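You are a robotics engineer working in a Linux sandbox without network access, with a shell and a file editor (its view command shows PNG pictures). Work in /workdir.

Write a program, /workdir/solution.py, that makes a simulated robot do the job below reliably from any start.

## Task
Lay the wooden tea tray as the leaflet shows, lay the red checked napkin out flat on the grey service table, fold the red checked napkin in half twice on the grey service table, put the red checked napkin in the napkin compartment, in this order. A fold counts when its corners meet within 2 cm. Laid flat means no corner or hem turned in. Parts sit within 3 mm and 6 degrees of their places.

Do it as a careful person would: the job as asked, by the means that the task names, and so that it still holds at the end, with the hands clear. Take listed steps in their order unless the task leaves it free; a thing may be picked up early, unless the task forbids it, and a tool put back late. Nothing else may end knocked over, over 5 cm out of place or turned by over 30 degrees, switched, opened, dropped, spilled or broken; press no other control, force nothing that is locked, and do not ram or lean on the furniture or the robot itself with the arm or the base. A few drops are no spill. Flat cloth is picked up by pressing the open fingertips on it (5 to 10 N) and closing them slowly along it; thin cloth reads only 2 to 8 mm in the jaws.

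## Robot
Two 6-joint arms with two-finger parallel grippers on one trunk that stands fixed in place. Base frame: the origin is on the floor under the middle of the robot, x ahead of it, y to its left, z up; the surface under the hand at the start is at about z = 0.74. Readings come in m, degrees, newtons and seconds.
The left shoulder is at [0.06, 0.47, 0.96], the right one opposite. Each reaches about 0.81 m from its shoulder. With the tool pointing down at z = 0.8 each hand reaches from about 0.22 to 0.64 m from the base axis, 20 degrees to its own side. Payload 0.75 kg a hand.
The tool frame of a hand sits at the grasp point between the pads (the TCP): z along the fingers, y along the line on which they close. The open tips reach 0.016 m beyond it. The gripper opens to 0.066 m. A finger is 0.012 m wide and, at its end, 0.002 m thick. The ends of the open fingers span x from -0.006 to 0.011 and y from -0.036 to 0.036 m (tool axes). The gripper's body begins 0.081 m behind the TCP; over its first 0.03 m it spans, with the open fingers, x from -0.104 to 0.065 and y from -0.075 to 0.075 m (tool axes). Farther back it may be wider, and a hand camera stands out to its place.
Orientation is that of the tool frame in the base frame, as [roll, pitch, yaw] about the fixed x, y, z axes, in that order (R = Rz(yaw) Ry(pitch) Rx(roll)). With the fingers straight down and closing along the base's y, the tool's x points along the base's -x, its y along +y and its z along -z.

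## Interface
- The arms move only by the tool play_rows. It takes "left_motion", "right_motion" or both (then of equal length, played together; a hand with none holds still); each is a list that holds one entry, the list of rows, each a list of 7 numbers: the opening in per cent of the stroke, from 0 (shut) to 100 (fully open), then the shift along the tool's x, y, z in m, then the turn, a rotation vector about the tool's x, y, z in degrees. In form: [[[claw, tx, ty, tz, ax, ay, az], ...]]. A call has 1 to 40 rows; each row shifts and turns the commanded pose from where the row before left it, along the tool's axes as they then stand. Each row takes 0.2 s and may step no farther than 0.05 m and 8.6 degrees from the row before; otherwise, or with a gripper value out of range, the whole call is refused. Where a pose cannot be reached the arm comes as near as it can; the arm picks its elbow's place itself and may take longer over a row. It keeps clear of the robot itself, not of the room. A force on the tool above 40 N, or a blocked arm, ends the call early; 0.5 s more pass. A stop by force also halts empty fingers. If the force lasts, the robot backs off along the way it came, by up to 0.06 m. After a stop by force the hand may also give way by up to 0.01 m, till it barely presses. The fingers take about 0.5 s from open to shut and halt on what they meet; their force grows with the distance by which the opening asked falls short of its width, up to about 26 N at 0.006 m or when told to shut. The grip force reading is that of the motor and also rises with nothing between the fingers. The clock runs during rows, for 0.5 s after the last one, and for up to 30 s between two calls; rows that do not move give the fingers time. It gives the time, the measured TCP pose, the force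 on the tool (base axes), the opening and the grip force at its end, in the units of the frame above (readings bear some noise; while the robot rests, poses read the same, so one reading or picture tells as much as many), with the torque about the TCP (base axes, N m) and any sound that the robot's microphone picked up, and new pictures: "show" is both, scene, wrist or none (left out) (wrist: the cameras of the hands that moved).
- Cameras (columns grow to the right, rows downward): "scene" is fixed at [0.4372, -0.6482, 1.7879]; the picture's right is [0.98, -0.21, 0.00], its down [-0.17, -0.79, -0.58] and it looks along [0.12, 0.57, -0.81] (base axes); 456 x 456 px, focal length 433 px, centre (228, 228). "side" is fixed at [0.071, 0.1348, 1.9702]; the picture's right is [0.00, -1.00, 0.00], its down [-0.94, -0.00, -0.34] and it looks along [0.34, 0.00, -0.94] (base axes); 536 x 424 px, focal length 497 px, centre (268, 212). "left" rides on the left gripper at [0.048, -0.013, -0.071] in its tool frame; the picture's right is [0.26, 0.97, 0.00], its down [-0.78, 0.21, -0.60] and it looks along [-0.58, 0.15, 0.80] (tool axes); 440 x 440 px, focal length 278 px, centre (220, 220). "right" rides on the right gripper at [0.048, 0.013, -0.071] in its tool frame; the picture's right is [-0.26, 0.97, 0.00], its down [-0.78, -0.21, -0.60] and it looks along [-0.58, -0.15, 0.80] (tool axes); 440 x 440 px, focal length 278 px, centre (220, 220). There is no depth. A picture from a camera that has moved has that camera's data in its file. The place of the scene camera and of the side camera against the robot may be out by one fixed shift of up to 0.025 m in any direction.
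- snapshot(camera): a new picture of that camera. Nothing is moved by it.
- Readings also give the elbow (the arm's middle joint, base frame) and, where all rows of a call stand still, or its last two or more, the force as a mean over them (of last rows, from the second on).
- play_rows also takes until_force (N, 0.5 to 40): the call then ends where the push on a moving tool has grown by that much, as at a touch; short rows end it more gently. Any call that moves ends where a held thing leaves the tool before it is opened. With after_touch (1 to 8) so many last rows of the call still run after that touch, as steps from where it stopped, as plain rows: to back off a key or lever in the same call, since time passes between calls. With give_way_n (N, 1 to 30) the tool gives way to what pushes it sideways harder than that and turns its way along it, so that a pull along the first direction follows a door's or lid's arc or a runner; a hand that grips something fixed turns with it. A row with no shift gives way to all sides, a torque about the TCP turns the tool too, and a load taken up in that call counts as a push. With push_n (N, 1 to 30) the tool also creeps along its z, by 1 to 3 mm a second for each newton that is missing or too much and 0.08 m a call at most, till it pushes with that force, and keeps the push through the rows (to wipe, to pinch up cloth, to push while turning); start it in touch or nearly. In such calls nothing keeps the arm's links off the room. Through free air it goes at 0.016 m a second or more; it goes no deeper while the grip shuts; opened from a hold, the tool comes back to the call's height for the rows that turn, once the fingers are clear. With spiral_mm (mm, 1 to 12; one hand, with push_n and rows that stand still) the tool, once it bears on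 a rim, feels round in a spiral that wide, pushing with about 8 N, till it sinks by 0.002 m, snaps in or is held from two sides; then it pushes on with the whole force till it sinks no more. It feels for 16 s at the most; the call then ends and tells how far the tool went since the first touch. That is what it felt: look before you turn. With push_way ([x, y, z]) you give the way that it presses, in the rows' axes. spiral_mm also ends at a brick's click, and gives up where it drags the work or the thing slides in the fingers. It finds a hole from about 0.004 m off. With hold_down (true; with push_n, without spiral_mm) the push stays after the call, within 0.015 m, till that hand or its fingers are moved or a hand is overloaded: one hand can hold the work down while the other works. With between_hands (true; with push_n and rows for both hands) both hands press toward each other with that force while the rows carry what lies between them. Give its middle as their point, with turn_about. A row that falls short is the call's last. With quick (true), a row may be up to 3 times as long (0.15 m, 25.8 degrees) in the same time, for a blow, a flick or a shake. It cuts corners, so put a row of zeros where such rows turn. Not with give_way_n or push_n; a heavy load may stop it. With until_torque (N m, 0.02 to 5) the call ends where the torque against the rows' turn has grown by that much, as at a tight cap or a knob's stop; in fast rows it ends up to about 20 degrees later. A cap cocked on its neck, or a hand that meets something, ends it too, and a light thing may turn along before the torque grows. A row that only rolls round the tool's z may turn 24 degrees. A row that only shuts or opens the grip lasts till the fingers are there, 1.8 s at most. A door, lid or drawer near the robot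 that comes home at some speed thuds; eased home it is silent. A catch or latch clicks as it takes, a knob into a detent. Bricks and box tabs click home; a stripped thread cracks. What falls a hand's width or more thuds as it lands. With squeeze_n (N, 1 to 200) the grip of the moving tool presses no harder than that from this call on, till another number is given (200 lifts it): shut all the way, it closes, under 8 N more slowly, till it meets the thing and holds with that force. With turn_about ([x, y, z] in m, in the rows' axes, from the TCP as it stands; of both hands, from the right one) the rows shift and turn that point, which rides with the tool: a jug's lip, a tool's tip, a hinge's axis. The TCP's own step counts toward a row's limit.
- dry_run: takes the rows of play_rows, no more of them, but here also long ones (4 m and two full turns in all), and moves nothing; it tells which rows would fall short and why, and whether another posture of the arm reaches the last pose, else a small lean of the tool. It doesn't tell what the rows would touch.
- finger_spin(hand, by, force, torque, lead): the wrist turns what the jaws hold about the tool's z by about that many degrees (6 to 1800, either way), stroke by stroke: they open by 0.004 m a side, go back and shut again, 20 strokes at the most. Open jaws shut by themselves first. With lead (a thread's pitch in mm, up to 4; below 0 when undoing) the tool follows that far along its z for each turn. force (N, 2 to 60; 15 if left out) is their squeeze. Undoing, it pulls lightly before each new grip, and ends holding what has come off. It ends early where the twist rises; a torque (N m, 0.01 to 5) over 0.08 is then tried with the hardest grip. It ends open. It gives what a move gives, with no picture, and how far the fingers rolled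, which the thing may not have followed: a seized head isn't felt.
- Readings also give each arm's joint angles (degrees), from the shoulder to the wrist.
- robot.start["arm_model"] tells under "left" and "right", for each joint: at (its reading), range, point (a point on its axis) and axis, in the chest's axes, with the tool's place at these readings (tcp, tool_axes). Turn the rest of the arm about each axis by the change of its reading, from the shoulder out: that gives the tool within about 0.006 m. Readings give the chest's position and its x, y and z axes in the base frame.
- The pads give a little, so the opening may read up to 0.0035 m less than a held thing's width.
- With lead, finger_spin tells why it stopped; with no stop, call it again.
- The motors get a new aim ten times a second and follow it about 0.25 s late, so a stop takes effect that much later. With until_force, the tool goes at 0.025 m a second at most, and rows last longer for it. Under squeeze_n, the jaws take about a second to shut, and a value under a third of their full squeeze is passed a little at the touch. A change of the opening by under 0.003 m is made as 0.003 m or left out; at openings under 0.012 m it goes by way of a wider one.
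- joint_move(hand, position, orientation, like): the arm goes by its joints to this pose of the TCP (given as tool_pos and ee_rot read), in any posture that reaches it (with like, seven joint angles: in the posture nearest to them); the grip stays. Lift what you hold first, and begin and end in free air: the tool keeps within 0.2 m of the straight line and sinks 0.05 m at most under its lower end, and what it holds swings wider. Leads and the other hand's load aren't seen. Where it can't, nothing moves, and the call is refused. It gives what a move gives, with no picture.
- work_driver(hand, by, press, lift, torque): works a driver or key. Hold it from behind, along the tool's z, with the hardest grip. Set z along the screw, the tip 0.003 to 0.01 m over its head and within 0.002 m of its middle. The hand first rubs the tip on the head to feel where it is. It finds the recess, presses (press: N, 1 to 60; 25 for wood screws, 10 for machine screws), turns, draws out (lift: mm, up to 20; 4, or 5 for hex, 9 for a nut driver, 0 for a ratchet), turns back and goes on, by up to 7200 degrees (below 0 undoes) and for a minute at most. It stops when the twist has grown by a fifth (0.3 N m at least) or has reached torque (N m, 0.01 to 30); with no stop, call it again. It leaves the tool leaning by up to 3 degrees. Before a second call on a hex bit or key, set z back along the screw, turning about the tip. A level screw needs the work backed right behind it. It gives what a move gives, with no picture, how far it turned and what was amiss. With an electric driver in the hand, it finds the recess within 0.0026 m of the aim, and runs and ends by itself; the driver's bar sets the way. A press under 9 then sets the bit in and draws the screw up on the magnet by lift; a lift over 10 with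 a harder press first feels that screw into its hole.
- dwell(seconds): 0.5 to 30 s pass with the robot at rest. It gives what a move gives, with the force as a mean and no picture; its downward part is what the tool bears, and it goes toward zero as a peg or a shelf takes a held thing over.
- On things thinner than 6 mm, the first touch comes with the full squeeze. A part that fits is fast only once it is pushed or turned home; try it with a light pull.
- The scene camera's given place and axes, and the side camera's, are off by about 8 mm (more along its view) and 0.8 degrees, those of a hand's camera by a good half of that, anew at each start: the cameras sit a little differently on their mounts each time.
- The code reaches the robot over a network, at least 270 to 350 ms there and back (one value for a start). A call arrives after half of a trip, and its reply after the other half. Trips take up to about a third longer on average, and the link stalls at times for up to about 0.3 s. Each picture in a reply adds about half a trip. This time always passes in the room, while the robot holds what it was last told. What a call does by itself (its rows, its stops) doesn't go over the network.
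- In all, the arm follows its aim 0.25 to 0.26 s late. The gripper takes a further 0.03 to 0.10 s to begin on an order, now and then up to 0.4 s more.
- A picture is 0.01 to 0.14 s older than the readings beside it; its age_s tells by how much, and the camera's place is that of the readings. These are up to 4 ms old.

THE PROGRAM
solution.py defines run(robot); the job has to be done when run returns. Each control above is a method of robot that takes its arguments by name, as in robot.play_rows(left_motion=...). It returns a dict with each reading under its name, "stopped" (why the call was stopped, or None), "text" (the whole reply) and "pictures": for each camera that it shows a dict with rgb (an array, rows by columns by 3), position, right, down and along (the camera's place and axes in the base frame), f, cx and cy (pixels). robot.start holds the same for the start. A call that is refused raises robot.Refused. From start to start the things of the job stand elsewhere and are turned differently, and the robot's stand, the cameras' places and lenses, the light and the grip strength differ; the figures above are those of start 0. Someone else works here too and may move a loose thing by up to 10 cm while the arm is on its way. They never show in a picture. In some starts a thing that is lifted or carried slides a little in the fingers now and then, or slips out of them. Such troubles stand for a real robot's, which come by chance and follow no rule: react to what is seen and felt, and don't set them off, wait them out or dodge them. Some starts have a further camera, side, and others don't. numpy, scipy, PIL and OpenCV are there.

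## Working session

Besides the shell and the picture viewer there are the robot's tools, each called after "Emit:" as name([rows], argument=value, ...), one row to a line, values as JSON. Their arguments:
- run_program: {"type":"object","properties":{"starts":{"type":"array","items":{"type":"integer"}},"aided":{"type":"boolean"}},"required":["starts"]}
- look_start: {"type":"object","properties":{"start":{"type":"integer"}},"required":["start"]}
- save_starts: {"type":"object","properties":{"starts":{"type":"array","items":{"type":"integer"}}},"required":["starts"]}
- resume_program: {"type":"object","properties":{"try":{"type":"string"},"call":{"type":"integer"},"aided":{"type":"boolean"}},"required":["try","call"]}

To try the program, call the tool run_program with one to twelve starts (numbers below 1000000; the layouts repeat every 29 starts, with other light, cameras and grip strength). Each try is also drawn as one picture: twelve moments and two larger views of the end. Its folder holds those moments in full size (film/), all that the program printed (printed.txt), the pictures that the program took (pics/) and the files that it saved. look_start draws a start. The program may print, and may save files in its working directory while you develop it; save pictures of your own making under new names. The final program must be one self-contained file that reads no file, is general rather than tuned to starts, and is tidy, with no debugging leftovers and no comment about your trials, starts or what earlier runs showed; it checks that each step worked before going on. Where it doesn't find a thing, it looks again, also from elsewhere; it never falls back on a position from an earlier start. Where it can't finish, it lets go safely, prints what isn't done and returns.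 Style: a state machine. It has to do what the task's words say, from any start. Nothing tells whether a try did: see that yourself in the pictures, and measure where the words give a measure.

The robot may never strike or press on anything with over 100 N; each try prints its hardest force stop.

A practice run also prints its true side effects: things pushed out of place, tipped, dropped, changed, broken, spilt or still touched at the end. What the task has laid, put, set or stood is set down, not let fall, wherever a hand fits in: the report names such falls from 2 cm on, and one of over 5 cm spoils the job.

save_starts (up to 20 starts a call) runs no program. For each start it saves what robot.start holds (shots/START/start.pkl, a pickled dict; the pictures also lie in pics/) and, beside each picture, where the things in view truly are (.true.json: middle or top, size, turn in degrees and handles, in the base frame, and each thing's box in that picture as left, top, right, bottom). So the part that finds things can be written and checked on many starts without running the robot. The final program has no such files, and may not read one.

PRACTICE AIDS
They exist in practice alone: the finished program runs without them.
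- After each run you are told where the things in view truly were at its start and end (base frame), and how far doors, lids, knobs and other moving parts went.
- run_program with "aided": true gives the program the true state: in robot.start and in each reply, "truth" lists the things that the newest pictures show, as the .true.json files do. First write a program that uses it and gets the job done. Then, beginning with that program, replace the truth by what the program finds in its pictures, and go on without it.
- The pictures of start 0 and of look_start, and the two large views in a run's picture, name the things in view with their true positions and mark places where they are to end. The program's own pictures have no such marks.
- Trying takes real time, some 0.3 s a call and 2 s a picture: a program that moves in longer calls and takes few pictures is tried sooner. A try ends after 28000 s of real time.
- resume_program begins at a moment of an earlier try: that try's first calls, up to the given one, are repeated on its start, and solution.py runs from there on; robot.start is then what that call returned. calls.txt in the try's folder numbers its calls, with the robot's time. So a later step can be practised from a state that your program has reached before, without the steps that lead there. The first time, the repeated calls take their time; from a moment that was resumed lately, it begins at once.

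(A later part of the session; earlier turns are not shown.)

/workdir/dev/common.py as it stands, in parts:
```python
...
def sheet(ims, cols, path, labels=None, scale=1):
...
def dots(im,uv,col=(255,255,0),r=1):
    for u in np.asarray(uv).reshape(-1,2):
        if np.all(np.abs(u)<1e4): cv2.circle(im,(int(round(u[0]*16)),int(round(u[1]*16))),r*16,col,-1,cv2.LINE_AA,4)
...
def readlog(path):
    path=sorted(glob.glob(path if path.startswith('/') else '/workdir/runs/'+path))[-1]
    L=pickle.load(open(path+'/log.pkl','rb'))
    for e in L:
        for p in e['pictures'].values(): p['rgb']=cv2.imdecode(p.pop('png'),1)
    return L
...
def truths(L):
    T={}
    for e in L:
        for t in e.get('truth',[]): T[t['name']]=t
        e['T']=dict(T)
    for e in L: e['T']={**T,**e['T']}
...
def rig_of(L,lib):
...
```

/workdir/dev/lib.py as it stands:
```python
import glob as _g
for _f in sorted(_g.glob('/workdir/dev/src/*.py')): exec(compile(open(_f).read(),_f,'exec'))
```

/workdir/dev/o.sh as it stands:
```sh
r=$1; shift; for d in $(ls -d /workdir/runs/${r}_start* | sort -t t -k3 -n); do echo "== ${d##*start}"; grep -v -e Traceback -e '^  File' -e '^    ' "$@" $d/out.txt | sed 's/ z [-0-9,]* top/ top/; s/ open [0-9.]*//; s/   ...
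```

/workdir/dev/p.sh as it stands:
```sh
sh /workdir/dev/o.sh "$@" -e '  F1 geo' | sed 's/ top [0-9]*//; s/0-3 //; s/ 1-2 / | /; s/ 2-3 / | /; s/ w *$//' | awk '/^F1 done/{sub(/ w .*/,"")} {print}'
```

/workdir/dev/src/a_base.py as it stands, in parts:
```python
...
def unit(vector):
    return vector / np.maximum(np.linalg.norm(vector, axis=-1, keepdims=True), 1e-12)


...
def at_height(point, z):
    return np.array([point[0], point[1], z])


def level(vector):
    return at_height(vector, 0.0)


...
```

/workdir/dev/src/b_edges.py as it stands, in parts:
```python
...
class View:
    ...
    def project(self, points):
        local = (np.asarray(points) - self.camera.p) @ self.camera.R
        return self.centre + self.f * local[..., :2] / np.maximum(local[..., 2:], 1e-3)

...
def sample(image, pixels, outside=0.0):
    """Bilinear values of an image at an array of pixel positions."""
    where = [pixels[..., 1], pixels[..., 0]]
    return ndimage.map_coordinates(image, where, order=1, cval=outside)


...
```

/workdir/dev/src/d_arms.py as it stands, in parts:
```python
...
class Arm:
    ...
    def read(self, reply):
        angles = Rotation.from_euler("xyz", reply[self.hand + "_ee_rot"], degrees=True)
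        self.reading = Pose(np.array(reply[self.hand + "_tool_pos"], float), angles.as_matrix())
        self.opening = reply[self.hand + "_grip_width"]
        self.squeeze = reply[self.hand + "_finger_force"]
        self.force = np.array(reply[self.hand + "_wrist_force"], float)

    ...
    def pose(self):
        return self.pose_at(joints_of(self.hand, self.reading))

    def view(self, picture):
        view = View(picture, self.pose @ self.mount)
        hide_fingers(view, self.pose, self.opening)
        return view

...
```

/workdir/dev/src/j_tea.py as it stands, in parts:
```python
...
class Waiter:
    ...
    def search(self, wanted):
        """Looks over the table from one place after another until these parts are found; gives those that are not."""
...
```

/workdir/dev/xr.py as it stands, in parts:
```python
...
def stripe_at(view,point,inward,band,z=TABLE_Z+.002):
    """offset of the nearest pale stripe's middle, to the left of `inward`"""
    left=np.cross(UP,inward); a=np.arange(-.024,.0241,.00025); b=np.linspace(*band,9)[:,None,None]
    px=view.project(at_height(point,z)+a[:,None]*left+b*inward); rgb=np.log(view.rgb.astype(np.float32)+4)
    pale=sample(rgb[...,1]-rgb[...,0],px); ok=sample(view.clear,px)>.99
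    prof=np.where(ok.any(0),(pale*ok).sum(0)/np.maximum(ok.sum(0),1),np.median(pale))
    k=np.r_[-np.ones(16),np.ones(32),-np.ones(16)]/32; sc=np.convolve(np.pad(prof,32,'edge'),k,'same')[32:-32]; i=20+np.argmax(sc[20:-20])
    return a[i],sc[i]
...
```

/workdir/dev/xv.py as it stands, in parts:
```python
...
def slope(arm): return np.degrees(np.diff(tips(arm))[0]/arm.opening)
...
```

Emit:
run_program(starts=[8,9,15,17,21,25,37,38,44,46,50,54], aided=true)

```text
start 8: the program ran to its end; ended at 155 s after 66 calls; force stops 0; side effects: none; picture: runs/033_start8/film.png
truly, at the start (base frame, m): small steel teapot middle [0.56, 0.443, 0.78], turned 32.0 degrees; tea infuser middle [0.292, 0.388, 0.764], turned -69.0 degrees; teapot lid middle [0.387, 0.442, 0.755], turned -68.0 degrees; clay cup middle [0.42, 0.318, 0.771], turned -158.0 degrees; red checked napkin middle [0.433, 0.08, 0.741], its own corners [[0.254, 0.235, 0.741], [0.279, -0.087, 0.741], [0.601, -0.069, 0.744], [0.576, 0.253, 0.741]], 100% lying open; grey service table top [0.52, 0.04, 0.74], turned -90.0 degrees; napkin compartment top [0.319, -0.305, 0.746], turned -90.0 degrees; wooden tea tray middle [0.388, -0.305, 0.753], turned -90.0 degrees
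truly, at the end (base frame, m): small steel teapot middle [0.56, 0.443, 0.78], turned 32.0 degrees; tea infuser middle [0.292, 0.388, 0.764], turned -69.0 degrees; teapot lid middle [0.387, 0.442, 0.755], turned -68.0 degrees; clay cup middle [0.42, 0.318, 0.771], turned -158.0 degrees; red checked napkin middle [0.315, -0.288, 0.759], its own corners [[0.319, -0.199, 0.754], [0.381, -0.249, 0.747], [0.378, -0.204, 0.747], [0.332, -0.206, 0.747]], 22% lying open; grey service table top [0.52, 0.04, 0.74], turned -90.0 degrees; napkin compartment top [0.319, -0.305, 0.746], turned -90.0 degrees; wooden tea tray middle [0.388, -0.305, 0.753], turned -90.0 degrees
  in box -3,18 | real 432

start 9: the program ran to its end; ended at 149 s after 63 calls; force stops 0; side effects: none; picture: runs/033_start9/film.png
truly, at the start (base frame, m): small steel teapot middle [0.533, 0.534, 0.78], turned -125.0 degrees; tea infuser middle [0.425, 0.307, 0.764], turned 35.0 degrees; teapot lid middle [0.285, 0.337, 0.755], turned 0.0 degrees; clay cup middle [0.36, 0.516, 0.771], turned 153.0 degrees; red checked napkin middle [0.439, 0.065, 0.74], its own corners [[0.236, 0.186, 0.741], [0.317, -0.126, 0.741], [0.631, -0.052, 0.741], [0.55, 0.261, 0.741]], 100% lying open; grey service table top [0.57, 0.09, 0.74], turned -90.0 degrees; napkin compartment top [0.369, -0.255, 0.746], turned -90.0 degrees; wooden tea tray middle [0.438, -0.255, 0.753], turned -90.0 degrees
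truly, at the end (base frame, m): small steel teapot middle [0.533, 0.534, 0.78], turned -125.0 degrees; tea infuser middle [0.425, 0.307, 0.764], turned 35.0 degrees; teapot lid middle [0.285, 0.337, 0.755], turned 0.0 degrees; clay cup middle [0.36, 0.516, 0.771], turned 153.0 degrees; red checked napkin middle [0.357, -0.254, 0.75], its own corners [[0.432, -0.179, 0.747], [0.43, -0.186, 0.75], [0.429, -0.17, 0.748], [0.432, -0.171, 0.747]], 27% lying open; grey service table top [0.57, 0.09, 0.74], turned -90.0 degrees; napkin compartment top [0.369, -0.255, 0.746], turned -90.0 degrees; wooden tea tray middle [0.438, -0.255, 0.753], turned -90.0 degrees
  in box -11,0 | real 443

start 15: the program ran to its end; ended at 169 s after 75 calls; force stops 0; side effects: none; picture: runs/033_start15/film.png
truly, at the start (base frame, m): small steel teapot middle [0.591, 0.38, 0.78], turned -140.0 degrees; tea infuser middle [0.345, 0.328, 0.764], turned -103.0 degrees; teapot lid middle [0.457, 0.404, 0.755], turned -177.0 degrees; clay cup middle [0.439, 0.546, 0.771], turned 44.0 degrees; red checked napkin middle [0.467, 0.069, 0.74], its own corners [[0.267, 0.196, 0.741], [0.339, -0.119, 0.741], [0.655, -0.053, 0.746], [0.583, 0.262, 0.741]], 100% lying open; grey service table top [0.57, 0.09, 0.74], turned -90.0 degrees; napkin compartment top [0.369, -0.255, 0.746], turned -90.0 degrees; wooden tea tray middle [0.438, -0.255, 0.753], turned -90.0 degrees
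truly, at the end (base frame, m): small steel teapot middle [0.591, 0.38, 0.78], turned -140.0 degrees; tea infuser middle [0.345, 0.328, 0.764], turned -103.0 degrees; teapot lid middle [0.457, 0.404, 0.755], turned -177.0 degrees; clay cup middle [0.439, 0.546, 0.771], turned 44.0 degrees; red checked napkin middle [0.348, -0.287, 0.751], its own corners [[0.429, -0.219, 0.741], [0.412, -0.209, 0.743], [0.409, -0.208, 0.742], [0.425, -0.209, 0.741]], 24% lying open; grey service table top [0.57, 0.09, 0.74], turned -90.0 degrees; napkin compartment top [0.407, -0.458, 0.746], turned -72.0 degrees; wooden tea tray middle [0.472, -0.436, 0.753], turned -72.0 degrees; tea tray leaflet middle [0.746, -0.227, 0.873], turned -87.0 degrees
  in box -20,-30 | real 509

start 17: the program ran to its end; ended at 172 s after 72 calls; force stops 0; side effects: none; picture: runs/033_start17/film.png
truly, at the start (base frame, m): small steel teapot middle [0.604, 0.325, 0.78], turned -82.0 degrees; tea infuser middle [0.387, 0.353, 0.764], turned -89.0 degrees; teapot lid middle [0.368, 0.518, 0.755], turned 15.0 degrees; clay cup middle [0.497, 0.596, 0.771], turned 27.0 degrees; red checked napkin middle [0.412, 0.103, 0.74], its own corners [[0.209, 0.225, 0.74], [0.289, -0.088, 0.741], [0.604, -0.014, 0.741], [0.523, 0.299, 0.741]], 100% lying open; grey service table top [0.57, 0.09, 0.74], turned -90.0 degrees; napkin compartment top [0.369, -0.255, 0.746], turned -90.0 degrees; wooden tea tray middle [0.438, -0.255, 0.753], turned -90.0 degrees
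truly, at the end (base frame, m): small steel teapot middle [0.604, 0.325, 0.78], turned -82.0 degrees; tea infuser middle [0.387, 0.353, 0.764], turned -89.0 degrees; teapot lid middle [0.368, 0.518, 0.755], turned 15.0 degrees; clay cup middle [0.497, 0.596, 0.771], turned 27.0 degrees; red checked napkin middle [0.363, -0.246, 0.752], its own corners [[0.447, -0.168, 0.747], [0.4, -0.2, 0.749], [0.424, -0.151, 0.747], [0.436, -0.152, 0.747]], 27% lying open; grey service table top [0.57, 0.09, 0.74], turned -90.0 degrees; napkin compartment top [0.369, -0.255, 0.746], turned -90.0 degrees; wooden tea tray middle [0.438, -0.255, 0.753], turned -90.0 degrees
  in box -7,8 | real 518

start 21: the program ran to its end; ended at 166 s after 79 calls; force stops 0; side effects: none; picture: runs/033_start21/film.png
truly, at the start (base frame, m): small steel teapot middle [0.552, 0.508, 0.78], turned -7.0 degrees; tea infuser middle [0.471, 0.34, 0.764], turned 47.0 degrees; teapot lid middle [0.632, 0.29, 0.755], turned 68.0 degrees; clay cup middle [0.289, 0.48, 0.771], turned 123.0 degrees; red checked napkin middle [0.453, 0.127, 0.74], its own corners [[0.279, 0.287, 0.741], [0.294, -0.035, 0.741], [0.617, -0.027, 0.741], [0.602, 0.296, 0.741]], 100% lying open; grey service table top [0.57, 0.09, 0.74], turned -90.0 degrees; napkin compartment top [0.369, -0.255, 0.746], turned -90.0 degrees; wooden tea tray middle [0.438, -0.255, 0.753], turned -90.0 degrees
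truly, at the end (base frame, m): small steel teapot middle [0.552, 0.508, 0.78], turned -7.0 degrees; tea infuser middle [0.471, 0.34, 0.764], turned 47.0 degrees; teapot lid middle [0.632, 0.29, 0.755], turned 68.0 degrees; clay cup middle [0.289, 0.48, 0.771], turned 123.0 degrees; red checked napkin middle [0.37, 0.044, 0.745], its own corners [[0.447, 0.116, 0.741], [0.444, 0.116, 0.744], [0.446, 0.124, 0.742], [0.444, 0.122, 0.741]], 27% lying open; grey service table top [0.57, 0.09, 0.74], turned -90.0 degrees; napkin compartment top [0.369, -0.255, 0.746], turned -90.0 degrees; wooden tea tray middle [0.438, -0.255, 0.753], turned -90.0 degrees; tea tray leaflet middle [0.768, 0.002, 0.873], turned -86.0 degrees
Traceback (most recent call last):
  File "/workdir/dev/harness.py", line 27, in run
    try: fn(r)
         ~~^^^
  File "solution.py", line 13, in run
    s.haul(mode,pin)
    ~~~~~~^^^^^^^^^^
  File "/workdir/dev/xx.py", line 56, in haul
    if rig[h].opening<.0007: raise Trouble('no hold')
                             ^^^^^^^^^^^^^^^^^^^^^^^^
lib.Trouble: no hold
lib.Trouble: no hold | real 469

start 25: the program ran to its end; ended at 168 s after 73 calls; force stops 0; side effects: none; picture: runs/033_start25/film.png
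truly, at the start (base frame, m): small steel teapot middle [0.621, 0.435, 0.78], turned 65.0 degrees; tea infuser middle [0.486, 0.322, 0.764], turned 172.0 degrees; teapot lid middle [0.316, 0.312, 0.755], turned 99.0 degrees; clay cup middle [0.493, 0.578, 0.771], turned -99.0 degrees; red checked napkin middle [0.468, 0.088, 0.74], its own corners [[0.337, 0.285, 0.741], [0.276, -0.033, 0.741], [0.592, -0.1, 0.741], [0.653, 0.217, 0.741]], 100% lying open; grey service table top [0.57, 0.09, 0.74], turned -90.0 degrees; napkin compartment top [0.369, -0.255, 0.746], turned -90.0 degrees; wooden tea tray middle [0.438, -0.255, 0.753], turned -90.0 degrees
truly, at the end (base frame, m): small steel teapot middle [0.621, 0.435, 0.78], turned 65.0 degrees; tea infuser middle [0.486, 0.322, 0.764], turned 172.0 degrees; teapot lid middle [0.316, 0.312, 0.755], turned 99.0 degrees; clay cup middle [0.493, 0.578, 0.771], turned -99.0 degrees; red checked napkin middle [0.357, -0.298, 0.752], its own corners [[0.43, -0.221, 0.741], [0.414, -0.217, 0.743], [0.416, -0.215, 0.742], [0.403, -0.236, 0.743]], 23% lying open; grey service table top [0.57, 0.09, 0.74], turned -90.0 degrees; napkin compartment top [0.4, -0.467, 0.746], turned -74.0 degrees; wooden tea tray middle [0.467, -0.448, 0.753], turned -74.0 degrees
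  in box -11,-39 | real 498

start 37: the program ran to its end; ended at 179 s after 67 calls; force stops 0; side effects: none; picture: runs/033_start37/film.png
truly, at the start (base frame, m): small steel teapot middle [0.56, 0.443, 0.78], turned 32.0 degrees; tea infuser middle [0.292, 0.388, 0.764], turned -69.0 degrees; teapot lid middle [0.387, 0.442, 0.755], turned -68.0 degrees; clay cup middle [0.42, 0.318, 0.771], turned -158.0 degrees; red checked napkin middle [0.433, 0.08, 0.741], its own corners [[0.254, 0.235, 0.741], [0.279, -0.087, 0.741], [0.601, -0.069, 0.744], [0.576, 0.253, 0.741]], 100% lying open; grey service table top [0.52, 0.04, 0.74], turned -90.0 degrees; napkin compartment top [0.319, -0.305, 0.746], turned -90.0 degrees; wooden tea tray middle [0.388, -0.305, 0.753], turned -90.0 degrees
truly, at the end (base frame, m): small steel teapot middle [0.56, 0.443, 0.78], turned 32.0 degrees; tea infuser middle [0.292, 0.388, 0.764], turned -69.0 degrees; teapot lid middle [0.387, 0.442, 0.755], turned -68.0 degrees; clay cup middle [0.42, 0.318, 0.771], turned -158.0 degrees; red checked napkin middle [0.316, -0.31, 0.751], its own corners [[0.403, -0.244, 0.747], [0.39, -0.26, 0.75], [0.396, -0.235, 0.748], [0.4, -0.237, 0.747]], 26% lying open; grey service table top [0.52, 0.04, 0.74], turned -90.0 degrees; napkin compartment top [0.319, -0.305, 0.746], turned -90.0 degrees; wooden tea tray middle [0.388, -0.305, 0.753], turned -90.0 degrees
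  in box -3,-5 | real 527

start 38: the program ran to its end; ended at 164 s after 68 calls; force stops 0; side effects: none; picture: runs/033_start38/film.png
truly, at the start (base frame, m): small steel teapot middle [0.533, 0.534, 0.78], turned -125.0 degrees; tea infuser middle [0.425, 0.307, 0.764], turned 35.0 degrees; teapot lid middle [0.285, 0.337, 0.755], turned 0.0 degrees; clay cup middle [0.36, 0.516, 0.771], turned 153.0 degrees; red checked napkin middle [0.439, 0.065, 0.74], its own corners [[0.236, 0.186, 0.741], [0.317, -0.126, 0.741], [0.631, -0.052, 0.741], [0.55, 0.261, 0.741]], 100% lying open; grey service table top [0.57, 0.09, 0.74], turned -90.0 degrees; napkin compartment top [0.369, -0.255, 0.746], turned -90.0 degrees; wooden tea tray middle [0.438, -0.255, 0.753], turned -90.0 degrees
truly, at the end (base frame, m): small steel teapot middle [0.533, 0.534, 0.78], turned -125.0 degrees; tea infuser middle [0.425, 0.307, 0.764], turned 35.0 degrees; teapot lid middle [0.285, 0.337, 0.755], turned 0.0 degrees; clay cup middle [0.36, 0.516, 0.771], turned 153.0 degrees; red checked napkin middle [0.364, -0.26, 0.749], its own corners [[0.444, -0.182, 0.747], [0.432, -0.185, 0.75], [0.433, -0.174, 0.748], [0.431, -0.175, 0.747]], 28% lying open; grey service table top [0.57, 0.09, 0.74], turned -90.0 degrees; napkin compartment top [0.369, -0.255, 0.746], turned -90.0 degrees; wooden tea tray middle [0.438, -0.255, 0.753], turned -90.0 degrees
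  in box -6,-5 | real 501

start 44: the program ran to its end; ended at 178 s after 74 calls; force stops 0; side effects: none; picture: runs/033_start44/film.png
truly, at the start (base frame, m): small steel teapot middle [0.591, 0.38, 0.78], turned -140.0 degrees; tea infuser middle [0.345, 0.328, 0.764], turned -103.0 degrees; teapot lid middle [0.457, 0.404, 0.755], turned -177.0 degrees; clay cup middle [0.439, 0.546, 0.771], turned 44.0 degrees; red checked napkin middle [0.467, 0.069, 0.74], its own corners [[0.267, 0.196, 0.741], [0.339, -0.119, 0.741], [0.655, -0.053, 0.746], [0.583, 0.262, 0.741]], 100% lying open; grey service table top [0.57, 0.09, 0.74], turned -90.0 degrees; napkin compartment top [0.369, -0.255, 0.746], turned -90.0 degrees; wooden tea tray middle [0.438, -0.255, 0.753], turned -90.0 degrees
truly, at the end (base frame, m): small steel teapot middle [0.591, 0.38, 0.78], turned -140.0 degrees; tea infuser middle [0.345, 0.328, 0.764], turned -103.0 degrees; teapot lid middle [0.457, 0.404, 0.755], turned -177.0 degrees; clay cup middle [0.439, 0.546, 0.771], turned 44.0 degrees; red checked napkin middle [0.355, -0.284, 0.749], its own corners [[0.431, -0.211, 0.741], [0.423, -0.211, 0.744], [0.423, -0.208, 0.743], [0.435, -0.209, 0.741]], 25% lying open; grey service table top [0.57, 0.09, 0.74], turned -90.0 degrees; napkin compartment top [0.408, -0.46, 0.746], turned -72.0 degrees; wooden tea tray middle [0.474, -0.439, 0.753], turned -72.0 degrees; tea tray leaflet middle [0.746, -0.227, 0.873], turned -87.0 degrees
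  in box -14,-27 | real 535

start 46: the program ran to its end; ended at 190 s after 83 calls; force stops 0; side effects: none; picture: runs/033_start46/film.png
truly, at the start (base frame, m): small steel teapot middle [0.604, 0.325, 0.78], turned -82.0 degrees; tea infuser middle [0.387, 0.353, 0.764], turned -89.0 degrees; teapot lid middle [0.368, 0.518, 0.755], turned 15.0 degrees; clay cup middle [0.497, 0.596, 0.771], turned 27.0 degrees; red checked napkin middle [0.412, 0.103, 0.74], its own corners [[0.209, 0.225, 0.74], [0.289, -0.088, 0.741], [0.604, -0.014, 0.741], [0.523, 0.299, 0.741]], 100% lying open; grey service table top [0.57, 0.09, 0.74], turned -90.0 degrees; napkin compartment top [0.369, -0.255, 0.746], turned -90.0 degrees; wooden tea tray middle [0.438, -0.255, 0.753], turned -90.0 degrees
truly, at the end (base frame, m): small steel teapot middle [0.604, 0.325, 0.78], turned -82.0 degrees; tea infuser middle [0.387, 0.353, 0.764], turned -89.0 degrees; teapot lid middle [0.368, 0.518, 0.755], turned 15.0 degrees; clay cup middle [0.497, 0.596, 0.771], turned 27.0 degrees; red checked napkin middle [0.364, -0.26, 0.751], its own corners [[0.445, -0.195, 0.747], [0.436, -0.197, 0.75], [0.445, -0.183, 0.748], [0.445, -0.184, 0.747]], 26% lying open; grey service table top [0.57, 0.09, 0.74], turned -90.0 degrees; napkin compartment top [0.369, -0.255, 0.746], turned -90.0 degrees; wooden tea tray middle [0.438, -0.255, 0.753], turned -90.0 degrees
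  in box -7,-7 | real 508

start 50: the program ran to its end; ended at 148 s after 64 calls; force stops 0; side effects: none; picture: runs/033_start50/film.png
truly, at the start (base frame, m): small steel teapot middle [0.552, 0.508, 0.78], turned -7.0 degrees; tea infuser middle [0.471, 0.34, 0.764], turned 47.0 degrees; teapot lid middle [0.632, 0.29, 0.755], turned 68.0 degrees; clay cup middle [0.289, 0.48, 0.771], turned 123.0 degrees; red checked napkin middle [0.453, 0.127, 0.74], its own corners [[0.279, 0.287, 0.741], [0.294, -0.035, 0.741], [0.617, -0.027, 0.741], [0.602, 0.296, 0.741]], 100% lying open; grey service table top [0.57, 0.09, 0.74], turned -90.0 degrees; napkin compartment top [0.369, -0.255, 0.746], turned -90.0 degrees; wooden tea tray middle [0.438, -0.255, 0.753], turned -90.0 degrees; tea tray leaflet middle [0.768, 0.002, 0.873], turned -86.0 degrees
truly, at the end (base frame, m): small steel teapot middle [0.552, 0.508, 0.78], turned -7.0 degrees; tea infuser middle [0.471, 0.34, 0.764], turned 47.0 degrees; teapot lid middle [0.632, 0.29, 0.755], turned 68.0 degrees; clay cup middle [0.289, 0.48, 0.771], turned 123.0 degrees; red checked napkin middle [0.365, 0.04, 0.744], its own corners [[0.46, 0.102, 0.741], [0.442, 0.107, 0.744], [0.445, 0.112, 0.742], [0.45, 0.109, 0.741]], 28% lying open; grey service table top [0.57, 0.09, 0.74], turned -90.0 degrees; napkin compartment top [0.369, -0.255, 0.746], turned -90.0 degrees; wooden tea tray middle [0.438, -0.255, 0.753], turned -90.0 degrees; tea tray leaflet middle [0.768, 0.002, 0.873], turned -86.0 degrees
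Traceback (most recent call last):
  File "/workdir/dev/harness.py", line 27, in run
    try: fn(r)
         ~~^^^
  File "solution.py", line 13, in run
    s.haul(mode,pin)
    ~~~~~~^^^^^^^^^^
  File "/workdir/dev/xx.py", line 56, in haul
    if rig[h].opening<.0007: raise Trouble('no hold')
                             ^^^^^^^^^^^^^^^^^^^^^^^^
lib.Trouble: no hold
lib.Trouble: no hold | real 431

start 54: the program ran to its end; ended at 176 s after 72 calls; force stops 0; side effects: none; picture: runs/033_start54/film.png
truly, at the start (base frame, m): small steel teapot middle [0.621, 0.435, 0.78], turned 65.0 degrees; tea infuser middle [0.486, 0.322, 0.764], turned 172.0 degrees; teapot lid middle [0.316, 0.312, 0.755], turned 99.0 degrees; clay cup middle [0.493, 0.578, 0.771], turned -99.0 degrees; red checked napkin middle [0.468, 0.088, 0.74], its own corners [[0.337, 0.285, 0.741], [0.276, -0.033, 0.741], [0.592, -0.1, 0.741], [0.653, 0.217, 0.741]], 100% lying open; grey service table top [0.57, 0.09, 0.74], turned -90.0 degrees; napkin compartment top [0.369, -0.255, 0.746], turned -90.0 degrees; wooden tea tray middle [0.438, -0.255, 0.753], turned -90.0 degrees
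truly, at the end (base frame, m): small steel teapot middle [0.621, 0.435, 0.78], turned 65.0 degrees; tea infuser middle [0.486, 0.322, 0.764], turned 172.0 degrees; teapot lid middle [0.316, 0.312, 0.755], turned 99.0 degrees; clay cup middle [0.493, 0.578, 0.771], turned -99.0 degrees; red checked napkin middle [0.346, -0.275, 0.753], its own corners [[0.438, -0.211, 0.747], [0.42, -0.211, 0.75], [0.424, -0.212, 0.749], [0.431, -0.21, 0.748]], 25% lying open; grey service table top [0.57, 0.09, 0.74], turned -90.0 degrees; napkin compartment top [0.379, -0.305, 0.746], turned -84.0 degrees; wooden tea tray middle [0.447, -0.297, 0.753], turned -84.0 degrees
  in box -22,-16 | real 497
```

```bash
cd /workdir/dev; sh p.sh 033 -e ' bal ' -e 'F1 land' -e 'F1 done' -e '^lay' -e 'in box' -e ' t 2' -e 'C low'
```

```text
== 8
pleat 0.014
 F2 strip 15 land 0,2 seen -3,2 along -2,1 shut 1,-1 w 65 36 len 135
 ! lay 32 ["right handan: row 4 (row 4: the arm would meet the robot's body; short by 0"]
F2 done -5,-7 | -15,-2 | 3,-5 max 15 Z 1,4,2,1
wheel -6,-8 | -15,-1 | 3,-5 max 15 Z 1,4,3,1
 wheel f -90 got 90 at 1,3
C lift -5,-8 | -21,0 | 1,-5 max 21 Z 1,4,3,2 w 51
C done 7,13 | -45,-3 | 2,-46 max 80 Z 14,7,7,7
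== 9
scoop 0.012
 F2 strip 16 land 0,0 seen -3,-1 along -2,2 shut 0,-1 w 24 32 len 132
 ! lay 11 []
F2 done -5,9 | -8,3 | 4,-1 max 13 Z 1,3,2,1
wheel -5,9 | -7,3 | 4,0 max 13 Z 1,4,2,1
 wheel f -90 got 90 at 3,3
C lift -6,9 | -16,-1 | 2,0 max 16 Z 1,4,2,1 w 16
C done -8,0 | -16,-1 | 1,3 max 16 Z 7,10,8,7
== 15
shovel 0.014
 F2 strip 16 land 0,1 seen -3,0 along 1,0 shut -2,-2 w 42 38 len 135
F2 done -10,-5 | 3,-5 | -1,14 max 21 Z 1,3,1,1
wheel -10,-2 | 3,-4 | 2,16 max 22 Z 1,3,2,1
 wheel f -90 got 90 at -3,2
 shovel fine True clr 40
 in 14,4
C in -11,-3 | 5,0 | 1,16 max 26 Z 1,7,6,1
C lift -10,-2 | 3,-1 | 2,16 max 23 Z 1,4,2,1 w 22
C done -10,-4 | -1,-3 | 1,16 max 23 Z 1,3,2,1
== 17
pleat 0.014
 F2 strip 14 land -3,-1 -1,0 seen -3,-1 along 0,1 shut -1,-1 w 31 34 len 136
F2 done -8,-11 | -3,7 | 1,7 max 26 Z 1,4,2,1
wheel -9,-11 | -2,8 | 0,7 max 27 Z 1,4,2,1
 wheel f -90 got 90 at 0,7
C lift -11,-9 | -32,17 | 2,8 max 39 Z 1,4,2,1 w 17
C done -16,-11 | -49,24 | 1,12 max 60 Z 7,9,7,7
== 21
scoop 0.012
 ! pinch2 9 []
 F2 strip 15 land -3,-1 2,-1 0,4 3,-4 seen 1,-5 along 0,2 shut -4,1 w 19 35 len 128
 ! F2 up 9 []
 ! lay 7 []
F2 done -4,0 | -4,6 | 4,-2 max 8 Z 1,4,3,2
wheel -6,-3 | -3,5 | 3,-2 max 9 Z 1,3,2,1
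 wheel f -90 got 90 at 4,7
C lift -6,-3 | -8,1 | 2,-2 max 8 Z 1,4,2,1 w 0
lib.Trouble: no hold
== 25
shovel 0.014
 F2 strip 12 land 0,2 seen -4,2 along -1,1 shut -1,-1 w 21 30 len 132
 ! lay 10 []
F2 done 17,-25 | 5,-2 | 21,-12 max 30 Z 1,2,2,3
wheel 16,-26 | 5,-1 | 22,-12 max 31 Z 1,2,2,3
 wheel f -90 got 89 at 4,6
 shovel fine True clr 41
 in 14,1
C in 13,-28 | 5,2 | 21,-15 max 31 Z 1,4,4,3
C lift 12,-29 | 5,4 | 19,-16 max 32 Z 1,2,2,3 w 27
C done 15,-27 | -2,2 | 21,-13 max 31 Z 1,3,2,3
== 37
pleat 0.014
 F2 strip 15 land -1,1 0,1 seen -3,2 along -1,3 shut -1,-1 w 22 51 len 129
F2 done -6,-10 | -3,3 | 3,4 max 18 Z 1,5,2,1
wheel -7,-10 | -3,5 | 3,4 max 21 Z 1,5,2,1
 wheel f -90 got 90 at 4,3
C lift -8,-9 | -18,10 | 3,5 max 25 Z 1,4,3,1 w 19
C done -7,-3 | -25,6 | 2,4 max 26 Z 7,10,8,7
== 38
scoop 0.012
 F2 strip 14 land 1,2 seen -2,0 along 0,-1 shut 0,0 w 46 52 len 134
F2 done -5,-12 | -2,3 | 3,-7 max 13 Z 1,3,2,1
wheel -7,-12 | -2,4 | 2,-7 max 14 Z 1,4,2,1
 wheel f -90 got 90 at 5,2
C lift -8,-13 | -9,3 | 0,-4 max 15 Z 1,4,2,1 w 16
C done -7,-13 | -11,1 | 1,-2 max 15 Z 7,10,8,7
== 44
shovel 0.014
 F2 strip 18 land -1,1 seen -4,0 along 0,0 shut -2,0 w 16 43 len 131
F2 done -4,6 | 0,5 | -1,11 max 16 Z 1,4,2,1
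wheel -4,5 | 0,4 | 1,10 max 14 Z 1,4,2,1
 wheel f -90 got 90 at -3,4
 shovel fine True clr 42
 in 13,4
C in -4,4 | -1,2 | 1,10 max 12 Z 1,4,2,1
C lift -4,4 | -1,1 | 0,11 max 12 Z 1,4,2,1 w 27
C done -2,4 | -3,0 | 1,12 max 13 Z 1,4,3,1
== 46
pleat 0.014
 F2 strip 14 land -2,-1 1,1 -1,-2 seen -3,-2 along 2,2 shut 0,0 w 36 22 len 136
F2 done -8,-2 | -2,0 | 3,-5 max 11 Z 1,3,2,1
wheel -8,-2 | 0,4 | 2,-5 max 10 Z 1,3,2,1
 wheel f -90 got 90 at -1,1
C lift -10,-3 | -5,2 | 3,-5 max 13 Z 1,3,2,1 w 20
C done -11,0 | -14,9 | 1,0 max 17 Z 7,10,8,7
== 50
scoop 0.012
 F2 strip 12 land 0,0 seen -4,0 along 0,1 shut 0,0 w 24 38 len 134
F2 done -7,-10 | -3,4 | 5,4 max 20 Z 1,4,2,1
wheel -7,-11 | -3,4 | 6,5 max 23 Z 1,4,2,1
 wheel f -90 got 91 at -1,5
C lift -6,-11 | -5,2 | 2,5 max 19 Z 1,4,2,1 w 0
lib.Trouble: no hold
== 54
shovel 0.014
 F2 strip 16 land 0,-2 seen -4,-3 along 1,0 shut -2,-2 w 21 39 len 131
F2 done -4,-5 | -1,8 | 0,5 max 18 Z 1,4,2,1
wheel -6,-5 | 2,8 | 1,5 max 20 Z 1,4,2,1
 wheel f -90 got 90 at -3,2
 shovel fine False clr 42
 in 15,0
C in -6,-6 | 0,8 | 0,5 max 21 Z 1,5,2,1
C lift -5,-7 | 0,7 | -1,6 max 20 Z 1,4,2,1 w 31
C done -1,-7 | 1,4 | -2,7 max 18 Z 7,10,9,8
```

```bash
cd /workdir/dev; cat show.py; python3 - <<'EOF'
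from common import *
for s in(15,54):
    L=readlog(f'033_start{s}'); truths(L); last=None
    for i,e in enumerate(L):
        t=e['T']['wooden tea tray']['centre'] if 'centre' in e['T']['wooden tea tray'] else None
        if i>len(L)-24: print(s,i,e['tag'],np.round(t,3),np.round(e['right_tool_pos'],3),np.round(e['right_wrist_force'],0),list(e['pictures']))
EOF
```

```text
"""show.py RUN cam tag1,tag2 starts... : sheet of snapshots"""
import sys
from common import *
run,cam,tags=sys.argv[1:4]; ims=[]; lab=[]; tags=tags.split(',')
for s in sys.argv[4:]:
    L=readlog(f'{run}_start{s}')
    for t in tags:
        c=cam
        if ':' in t: c,t=t.split(':')
        k=-1
        if '#' in t: t,k=t.split('#'); k=int(k)
        es=[e for e in L if e['tag']==t and c in e['pictures']]
        if not es: ims.append(np.zeros((10,10,3),np.uint8)); lab.append(''); continue
        p=es[min(k,len(es)-1)]['pictures'][c]
        if c=='side': im=ortho(p,.17,.66,-.19,.39,.745,.0018)
        elif c=='scene':
            u=proj(p,[.42,.07,.8]); d=np.linalg.norm(p['position']-[.42,.07,.8]); h=p['f']*.27/d; im=crop(p['rgb'],u,h,150/h)[0]
        else: im=cv2.resize(p['rgb'],(300,300),interpolation=cv2.INTER_AREA)
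        ims.append(np.clip(im*(110/max(im.mean(),40))**.7,0,255).astype(np.uint8)); lab.append(f'{s} {t}')
sheet(ims,len(tags) if len(tags)>2 else 4 if len(tags)==2 else 5,'/workdir/view/a.png',lab)
15 53 take [ 0.438 -0.255  0.753] [0.325 0.076 0.888] [-4. -7. -0.] ['right']
15 54 take [ 0.438 -0.255  0.753] [0.371 0.016 0.825] [0. 0. 1.] []
15 55 take [ 0.438 -0.255  0.753] [0.371 0.016 0.824] [ 0. -0.  2.] []
15 56 take [ 0.438 -0.255  0.753] [0.371 0.016 0.824] [ 0. -0.  0.] []
15 57 take [ 0.438 -0.255  0.753] [0.371 0.016 0.823] [-0.  0.  2.] []
15 58 take [ 0.438 -0.255  0.753] [0.371 0.016 0.823] [-0.  0.  1.] []
15 59 take [ 0.438 -0.255  0.753] [0.371 0.016 0.823] [-2.  0.  1.] []
15 60 take [ 0.438 -0.255  0.753] [0.371 0.016 0.823] [-1.  0.  1.] []
15 61 take [ 0.438 -0.255  0.753] [0.369 0.05  0.78 ] [-2. -3.  3.] []
15 62 take [ 0.438 -0.255  0.753] [0.372 0.046 0.777] [ 0. -1.  0.] []
15 63 take [ 0.438 -0.255  0.753] [0.372 0.049 0.769] [-6. -9. 11.] []
15 64 take [ 0.438 -0.255  0.753] [0.372 0.049 0.769] [-2. -4.  7.] []
15 65 take [ 0.438 -0.255  0.753] [0.376 0.073 0.769] [-3. -5.  4.] ['right']
15 66 C in [ 0.438 -0.255  0.753] [0.376 0.073 0.769] [-3. -5.  4.] ['scene']
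15 67 C in [ 0.438 -0.255  0.753] [0.37  0.075 0.767] [1. 2. 8.] []
15 68 C in [ 0.438 -0.255  0.753] [0.37  0.075 0.767] [0. 2. 7.] []
15 69 take [ 0.438 -0.255  0.753] [0.364 0.069 0.771] [-3. -5.  6.] []
15 70 C lift [ 0.438 -0.255  0.753] [0.364 0.069 0.771] [-3. -5.  6.] ['right']
15 71 carry [ 0.471 -0.424  0.753] [ 0.368 -0.323  0.782] [2. 6. 9.] []
15 72 C low [ 0.471 -0.424  0.753] [ 0.368 -0.323  0.782] [2. 6. 9.] ['scene']
15 73 C low [ 0.471 -0.426  0.753] [ 0.368 -0.326  0.783] [1. 4. 9.] []
15 74 carry [ 0.472 -0.436  0.753] [ 0.361 -0.359  0.882] [-0.  0. -2.] []
15 75 C done [ 0.472 -0.436  0.753] [ 0.31  -0.276  0.937] [ 0.  1. -2.] ['right']
54 50 take [ 0.438 -0.255  0.753] [ 0.291 -0.401  0.958] [1. 0. 1.] []
54 51 take [ 0.438 -0.255  0.753] [0.328 0.078 0.889] [-4. -9. -1.] ['right']
54 52 take [ 0.438 -0.255  0.753] [0.36  0.014 0.822] [ 1. -0.  2.] []
54 53 take [ 0.438 -0.255  0.753] [0.359 0.014 0.821] [-1.  0.  1.] []
54 54 take [ 0.438 -0.255  0.753] [0.359 0.013 0.82 ] [ 0. -0.  2.] []
54 55 take [ 0.438 -0.255  0.753] [0.359 0.013 0.82 ] [-0. -1.  1.] []
54 56 take [ 0.438 -0.255  0.753] [0.359 0.013 0.82 ] [-1. -1.  1.] []
54 57 take [ 0.438 -0.255  0.753] [0.359 0.013 0.82 ] [ 0. -1.  1.] []
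54 58 take [ 0.438 -0.255  0.753] [0.362 0.041 0.776] [-2. -3.  2.] []
54 59 take [ 0.438 -0.255  0.753] [0.362 0.04  0.774] [2. 2. 0.] []
54 60 take [ 0.438 -0.255  0.753] [0.361 0.04  0.763] [-4. -8.  8.] []
54 61 take [ 0.438 -0.255  0.753] [0.361 0.04  0.763] [-2. -4.  4.] []
54 62 take [ 0.438 -0.255  0.753] [0.374 0.064 0.762] [-3. -6.  3.] ['right']
54 63 C in [ 0.438 -0.255  0.753] [0.374 0.064 0.762] [-3. -6.  3.] ['scene']
54 64 C in [ 0.438 -0.255  0.753] [0.37  0.063 0.757] [-1. -1.  6.] []
54 65 C in [ 0.438 -0.255  0.753] [0.37  0.063 0.757] [-2. -1.  6.] []
54 66 take [ 0.438 -0.255  0.753] [0.367 0.058 0.769] [-4. -8.  2.] []
54 67 C lift [ 0.438 -0.255  0.753] [0.367 0.058 0.769] [-4. -8.  2.] ['right']
54 68 carry [ 0.447 -0.297  0.753] [ 0.364 -0.331  0.776] [ 3.  2. -1.] []
54 69 C low [ 0.447 -0.297  0.753] [ 0.364 -0.331  0.776] [ 3.  2. -1.] ['scene']
54 70 C low [ 0.447 -0.297  0.753] [ 0.364 -0.332  0.776] [ 4.  1. -3.] []
54 71 carry [ 0.447 -0.297  0.753] [ 0.364 -0.353  0.889] [ 1.  1. -2.] []
54 72 C done [ 0.447 -0.297  0.753] [ 0.316 -0.278  0.944] [ 0.  1. -2.] ['right']
```

```bash
cd /workdir/dev; python3 show.py 033 scene "right:take#1,C in,right:C lift,C low,right:C done" 15 44 54
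```

```text
(no output)
```

View /workdir/view/a.png

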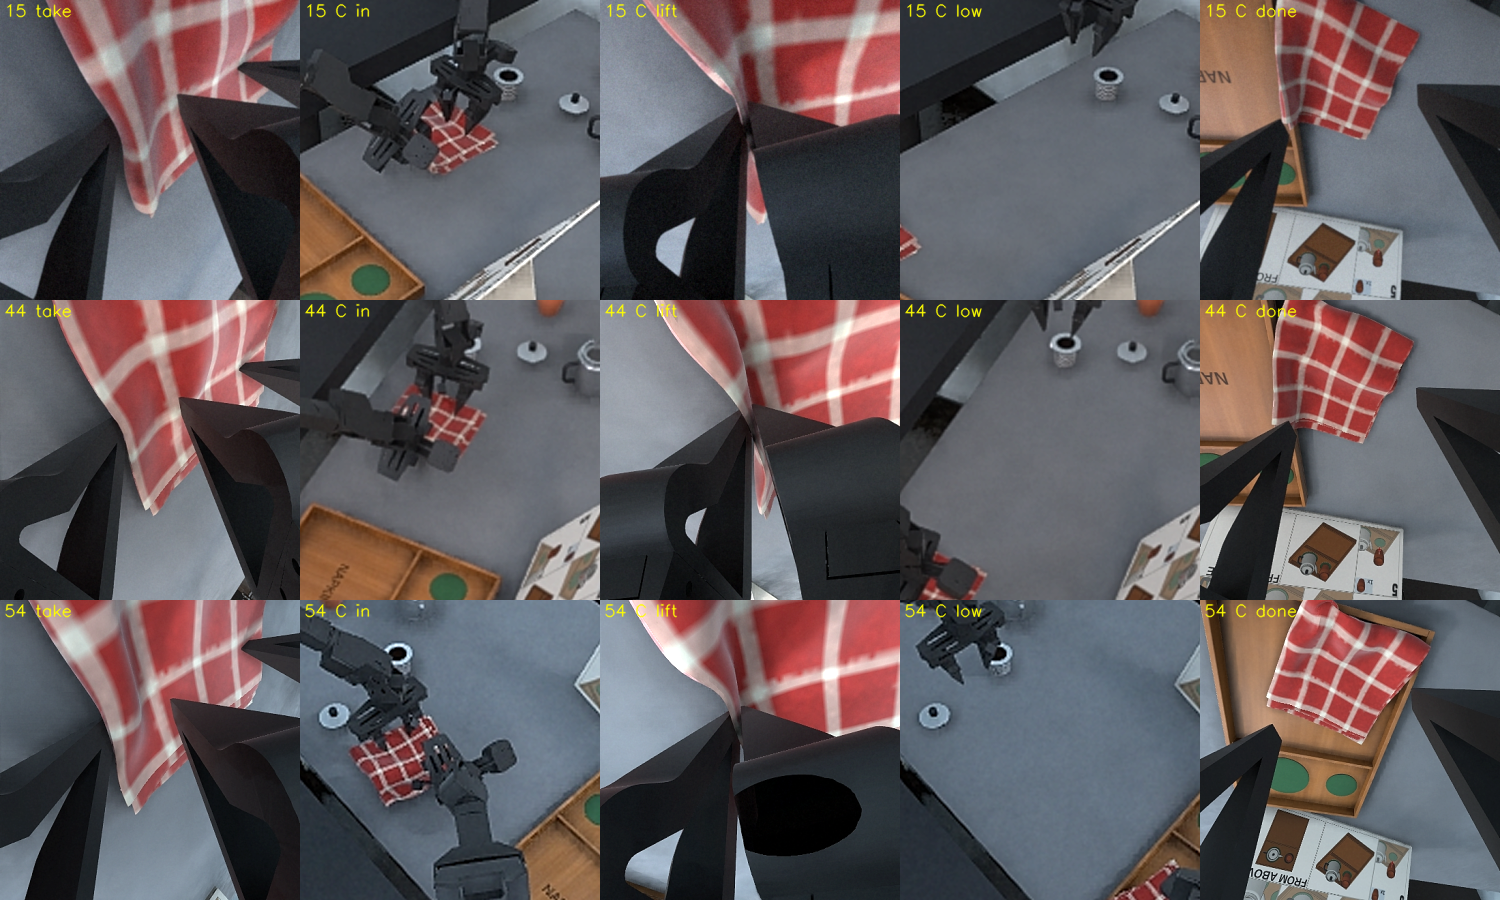

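```bash
cd /workdir/dev; python3 - <<'EOF'
from common import *
ims=[];lab=[]
for s,k in sorted(zip([8,9,15,17,21,25,37,38,44,46,50,54],[-5,-1,14,7,-2,-12,4,-7,11,-5,4,5]),key=lambda a:a[1]):
    L=readlog(f'033_start{s}'); e=[e for e in L if e['tag']=='shut2' and 'left' in e['pictures']][0]; im=e['pictures']['left']['rgb'][:330,50:390]
    ims.append(np.clip(im*(110/max(im.mean(),40))**.7,0,255).astype(np.uint8)); lab.append(f'{s} skew {k}')
sheet(ims,4,'/workdir/view/a.png',lab)
EOF
```

```text
(no output)
```

View /workdir/view/a.png

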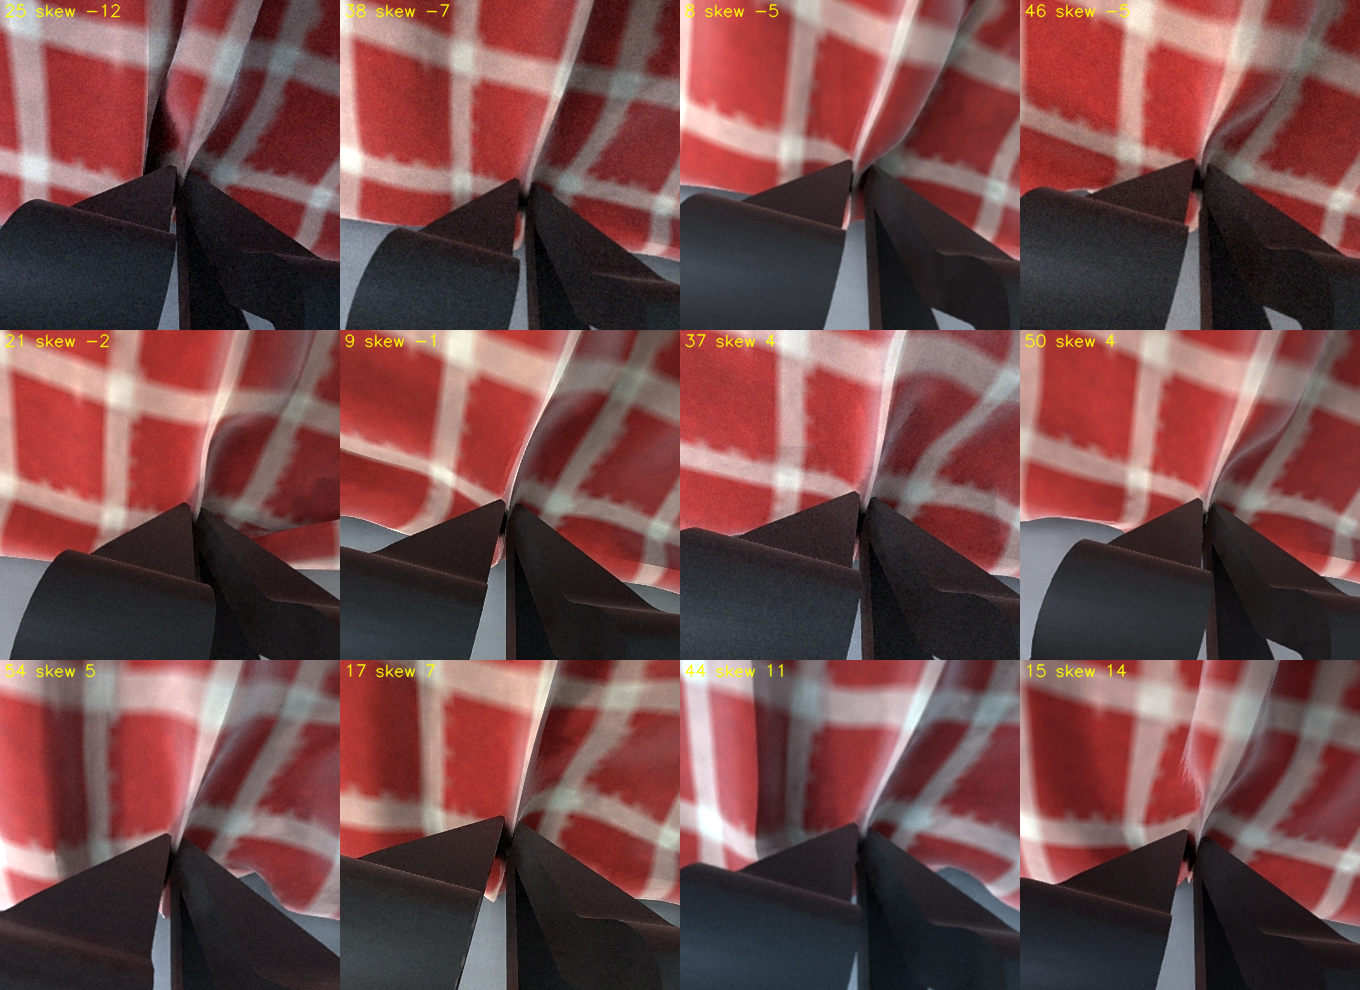

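```bash
cd /workdir/dev; cat > t_shut.py <<'EOF'
import sys,re; runs=sys.argv[1:]; sys.argv=['x','8']
from xx import *
import lib
from common import readlog,truths,rig_of,sheet,dots
rows=[];ims=[]
for d in sorted(sum([glob.glob(f'/workdir/runs/{r}_start*') for r in runs],[])):
    txt=open(d+'/out.txt').read(); m=re.search(r'F2 done.*0-3 (\S+),(\S+) +1-2 (\S+),(\S+) +2-3 (\S+),(\S+)',txt); f=re.search(r'F2 strip.*seen (\S+),.*shut (\S+),\S+ w (\d+) (\d+)',txt)
    if not m: continue
    L=readlog(d); rig=rig_of(L,vars(lib)); i=[i for i,e in enumerate(L) if e['tag']=='shut2' and 'left' in e['pictures']][0]; e=L[i]; a=rig['left']; a.read(e); v=a.view(e['pictures']['left']); P=a.pose
    p=P(toe(P.R)); n=unit(level(P.R[:,1])); n*=np.sign(n[1]); inw=np.cross(UP,n)
    pre=[x for x in L[:i] if 'left' in x['pictures']][-1]; a.read(pre); v0=a.view(pre['pictures']['left']); p0=a.pose(toe(a.pose.R)); r0=slope(a); a.read(e)
    o=[]
    for sg,c in((1,.015),(-1,.024)):
        dd,q=stripe_at(v,p+sg*(c+.008)*n,inw,(.012,.022),TABLE_Z+.003); o.append((sg*(c+.008)+dd*np.cross(UP,inw)@n)*1e3)
    s0=[stripe_at(v0,p0,inw,b)[0]*1e3 for b in((.008,.02),(.022,.034),(.036,.048))]
    rows.append([int(d.split('start')[1]),int(m[6]),int(m[6])+int(m[4])-int(m[2]),*o,*s0,(p-p0)@n*1e3,(p-p0)@inw*1e3,int(f[3]),int(f[4])])
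    a_=np.arange(-.05,.05,.0004); b_=np.arange(-.02,.06,.0004)[::-1,None,None]
    px=v.project(at_height(p,.743)-a_[:,None]*-n+b_*inw); im=np.dstack([sample(v.rgb[...,k].astype(np.float32),px) for k in range(3)]); im=np.ascontiguousarray(np.clip(im*(110/im.mean())**.7,0,255).astype(np.uint8))
    for x in o: dots(im,[125+x/.4,(60-17)/.4],(0,255,0),2)
    ims.append(im)
R=np.array(rows); k=np.argsort(R[:,1]); print('start skew outer L R s0 s1 s2 shut in wl wr'); print(R[k].round(1))
for j in range(3,R.shape[1]): print(j,np.corrcoef(R[:,1],R[:,j])[0,1].round(2),np.corrcoef(R[:,2],R[:,j])[0,1].round(2),end=' | ')
sheet([ims[i] for i in k],6,'/workdir/view/a.png',['%d: %d'%tuple(R[i,:2]) for i in k])
EOF
python3 t_shut.py 033
```

```text
start skew outer L R s0 s1 s2 shut in wl wr
[[ 25.  -12.   11.   18.  -50.3   2.3   0.8   0.3  -1.1   0.7  21.   30. ]
 [ 38.   -7.    8.   17.  -25.3   4.3   3.5   3.5  -0.4  -0.6  46.   52. ]
 [ 46.   -5.   -3.   16.7 -26.    2.5   1.8   1.3  -0.3  -1.5  36.   22. ]
 [  8.   -5.    0.   10.2 -25.8   2.8   1.8   1.3   0.5  -0.6  65.   36. ]
 [ 21.   -2.    4.   19.7 -28.    5.5   5.5   5.8  -4.1   3.   19.   35. ]
 [  9.   -1.   -7.   16.7 -23.8   3.5   1.8   0.8   0.1  -0.3  24.   32. ]
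 [ 37.    4.   17.   17.5 -25.5   3.3   2.3   1.8  -1.2   0.7  22.   51. ]
 [ 50.    4.   18.   17.7 -25.8   1.8   1.    0.3  -0.4  -0.5  24.   38. ]
 [ 54.    5.   18.   16.5 -24.3   1.8   1.    1.3  -2.1   1.2  21.   39. ]
 [ 17.    7.   25.   14.5 -25.5   2.5   2.    2.3  -1.    1.1  31.   34. ]
 [ 44.   11.   10.   17.2 -51.    2.3   0.3  -0.5  -1.5   0.7  16.   43. ]
 [ 15.   14.   14.   21.5 -20.8   3.    1.5   1.3  -1.6   0.5  42.   38. ]]
3 0.3 0.16 | 4 0.17 -0.02 | 5 -0.25 -0.38 | 6 -0.28 -0.22 | 7 -0.22 -0.07 | 8 -0.25 -0.26 | 9 0.25 0.38 | 10 -0.22 -0.27 | 11 0.27 0.39 | 
```

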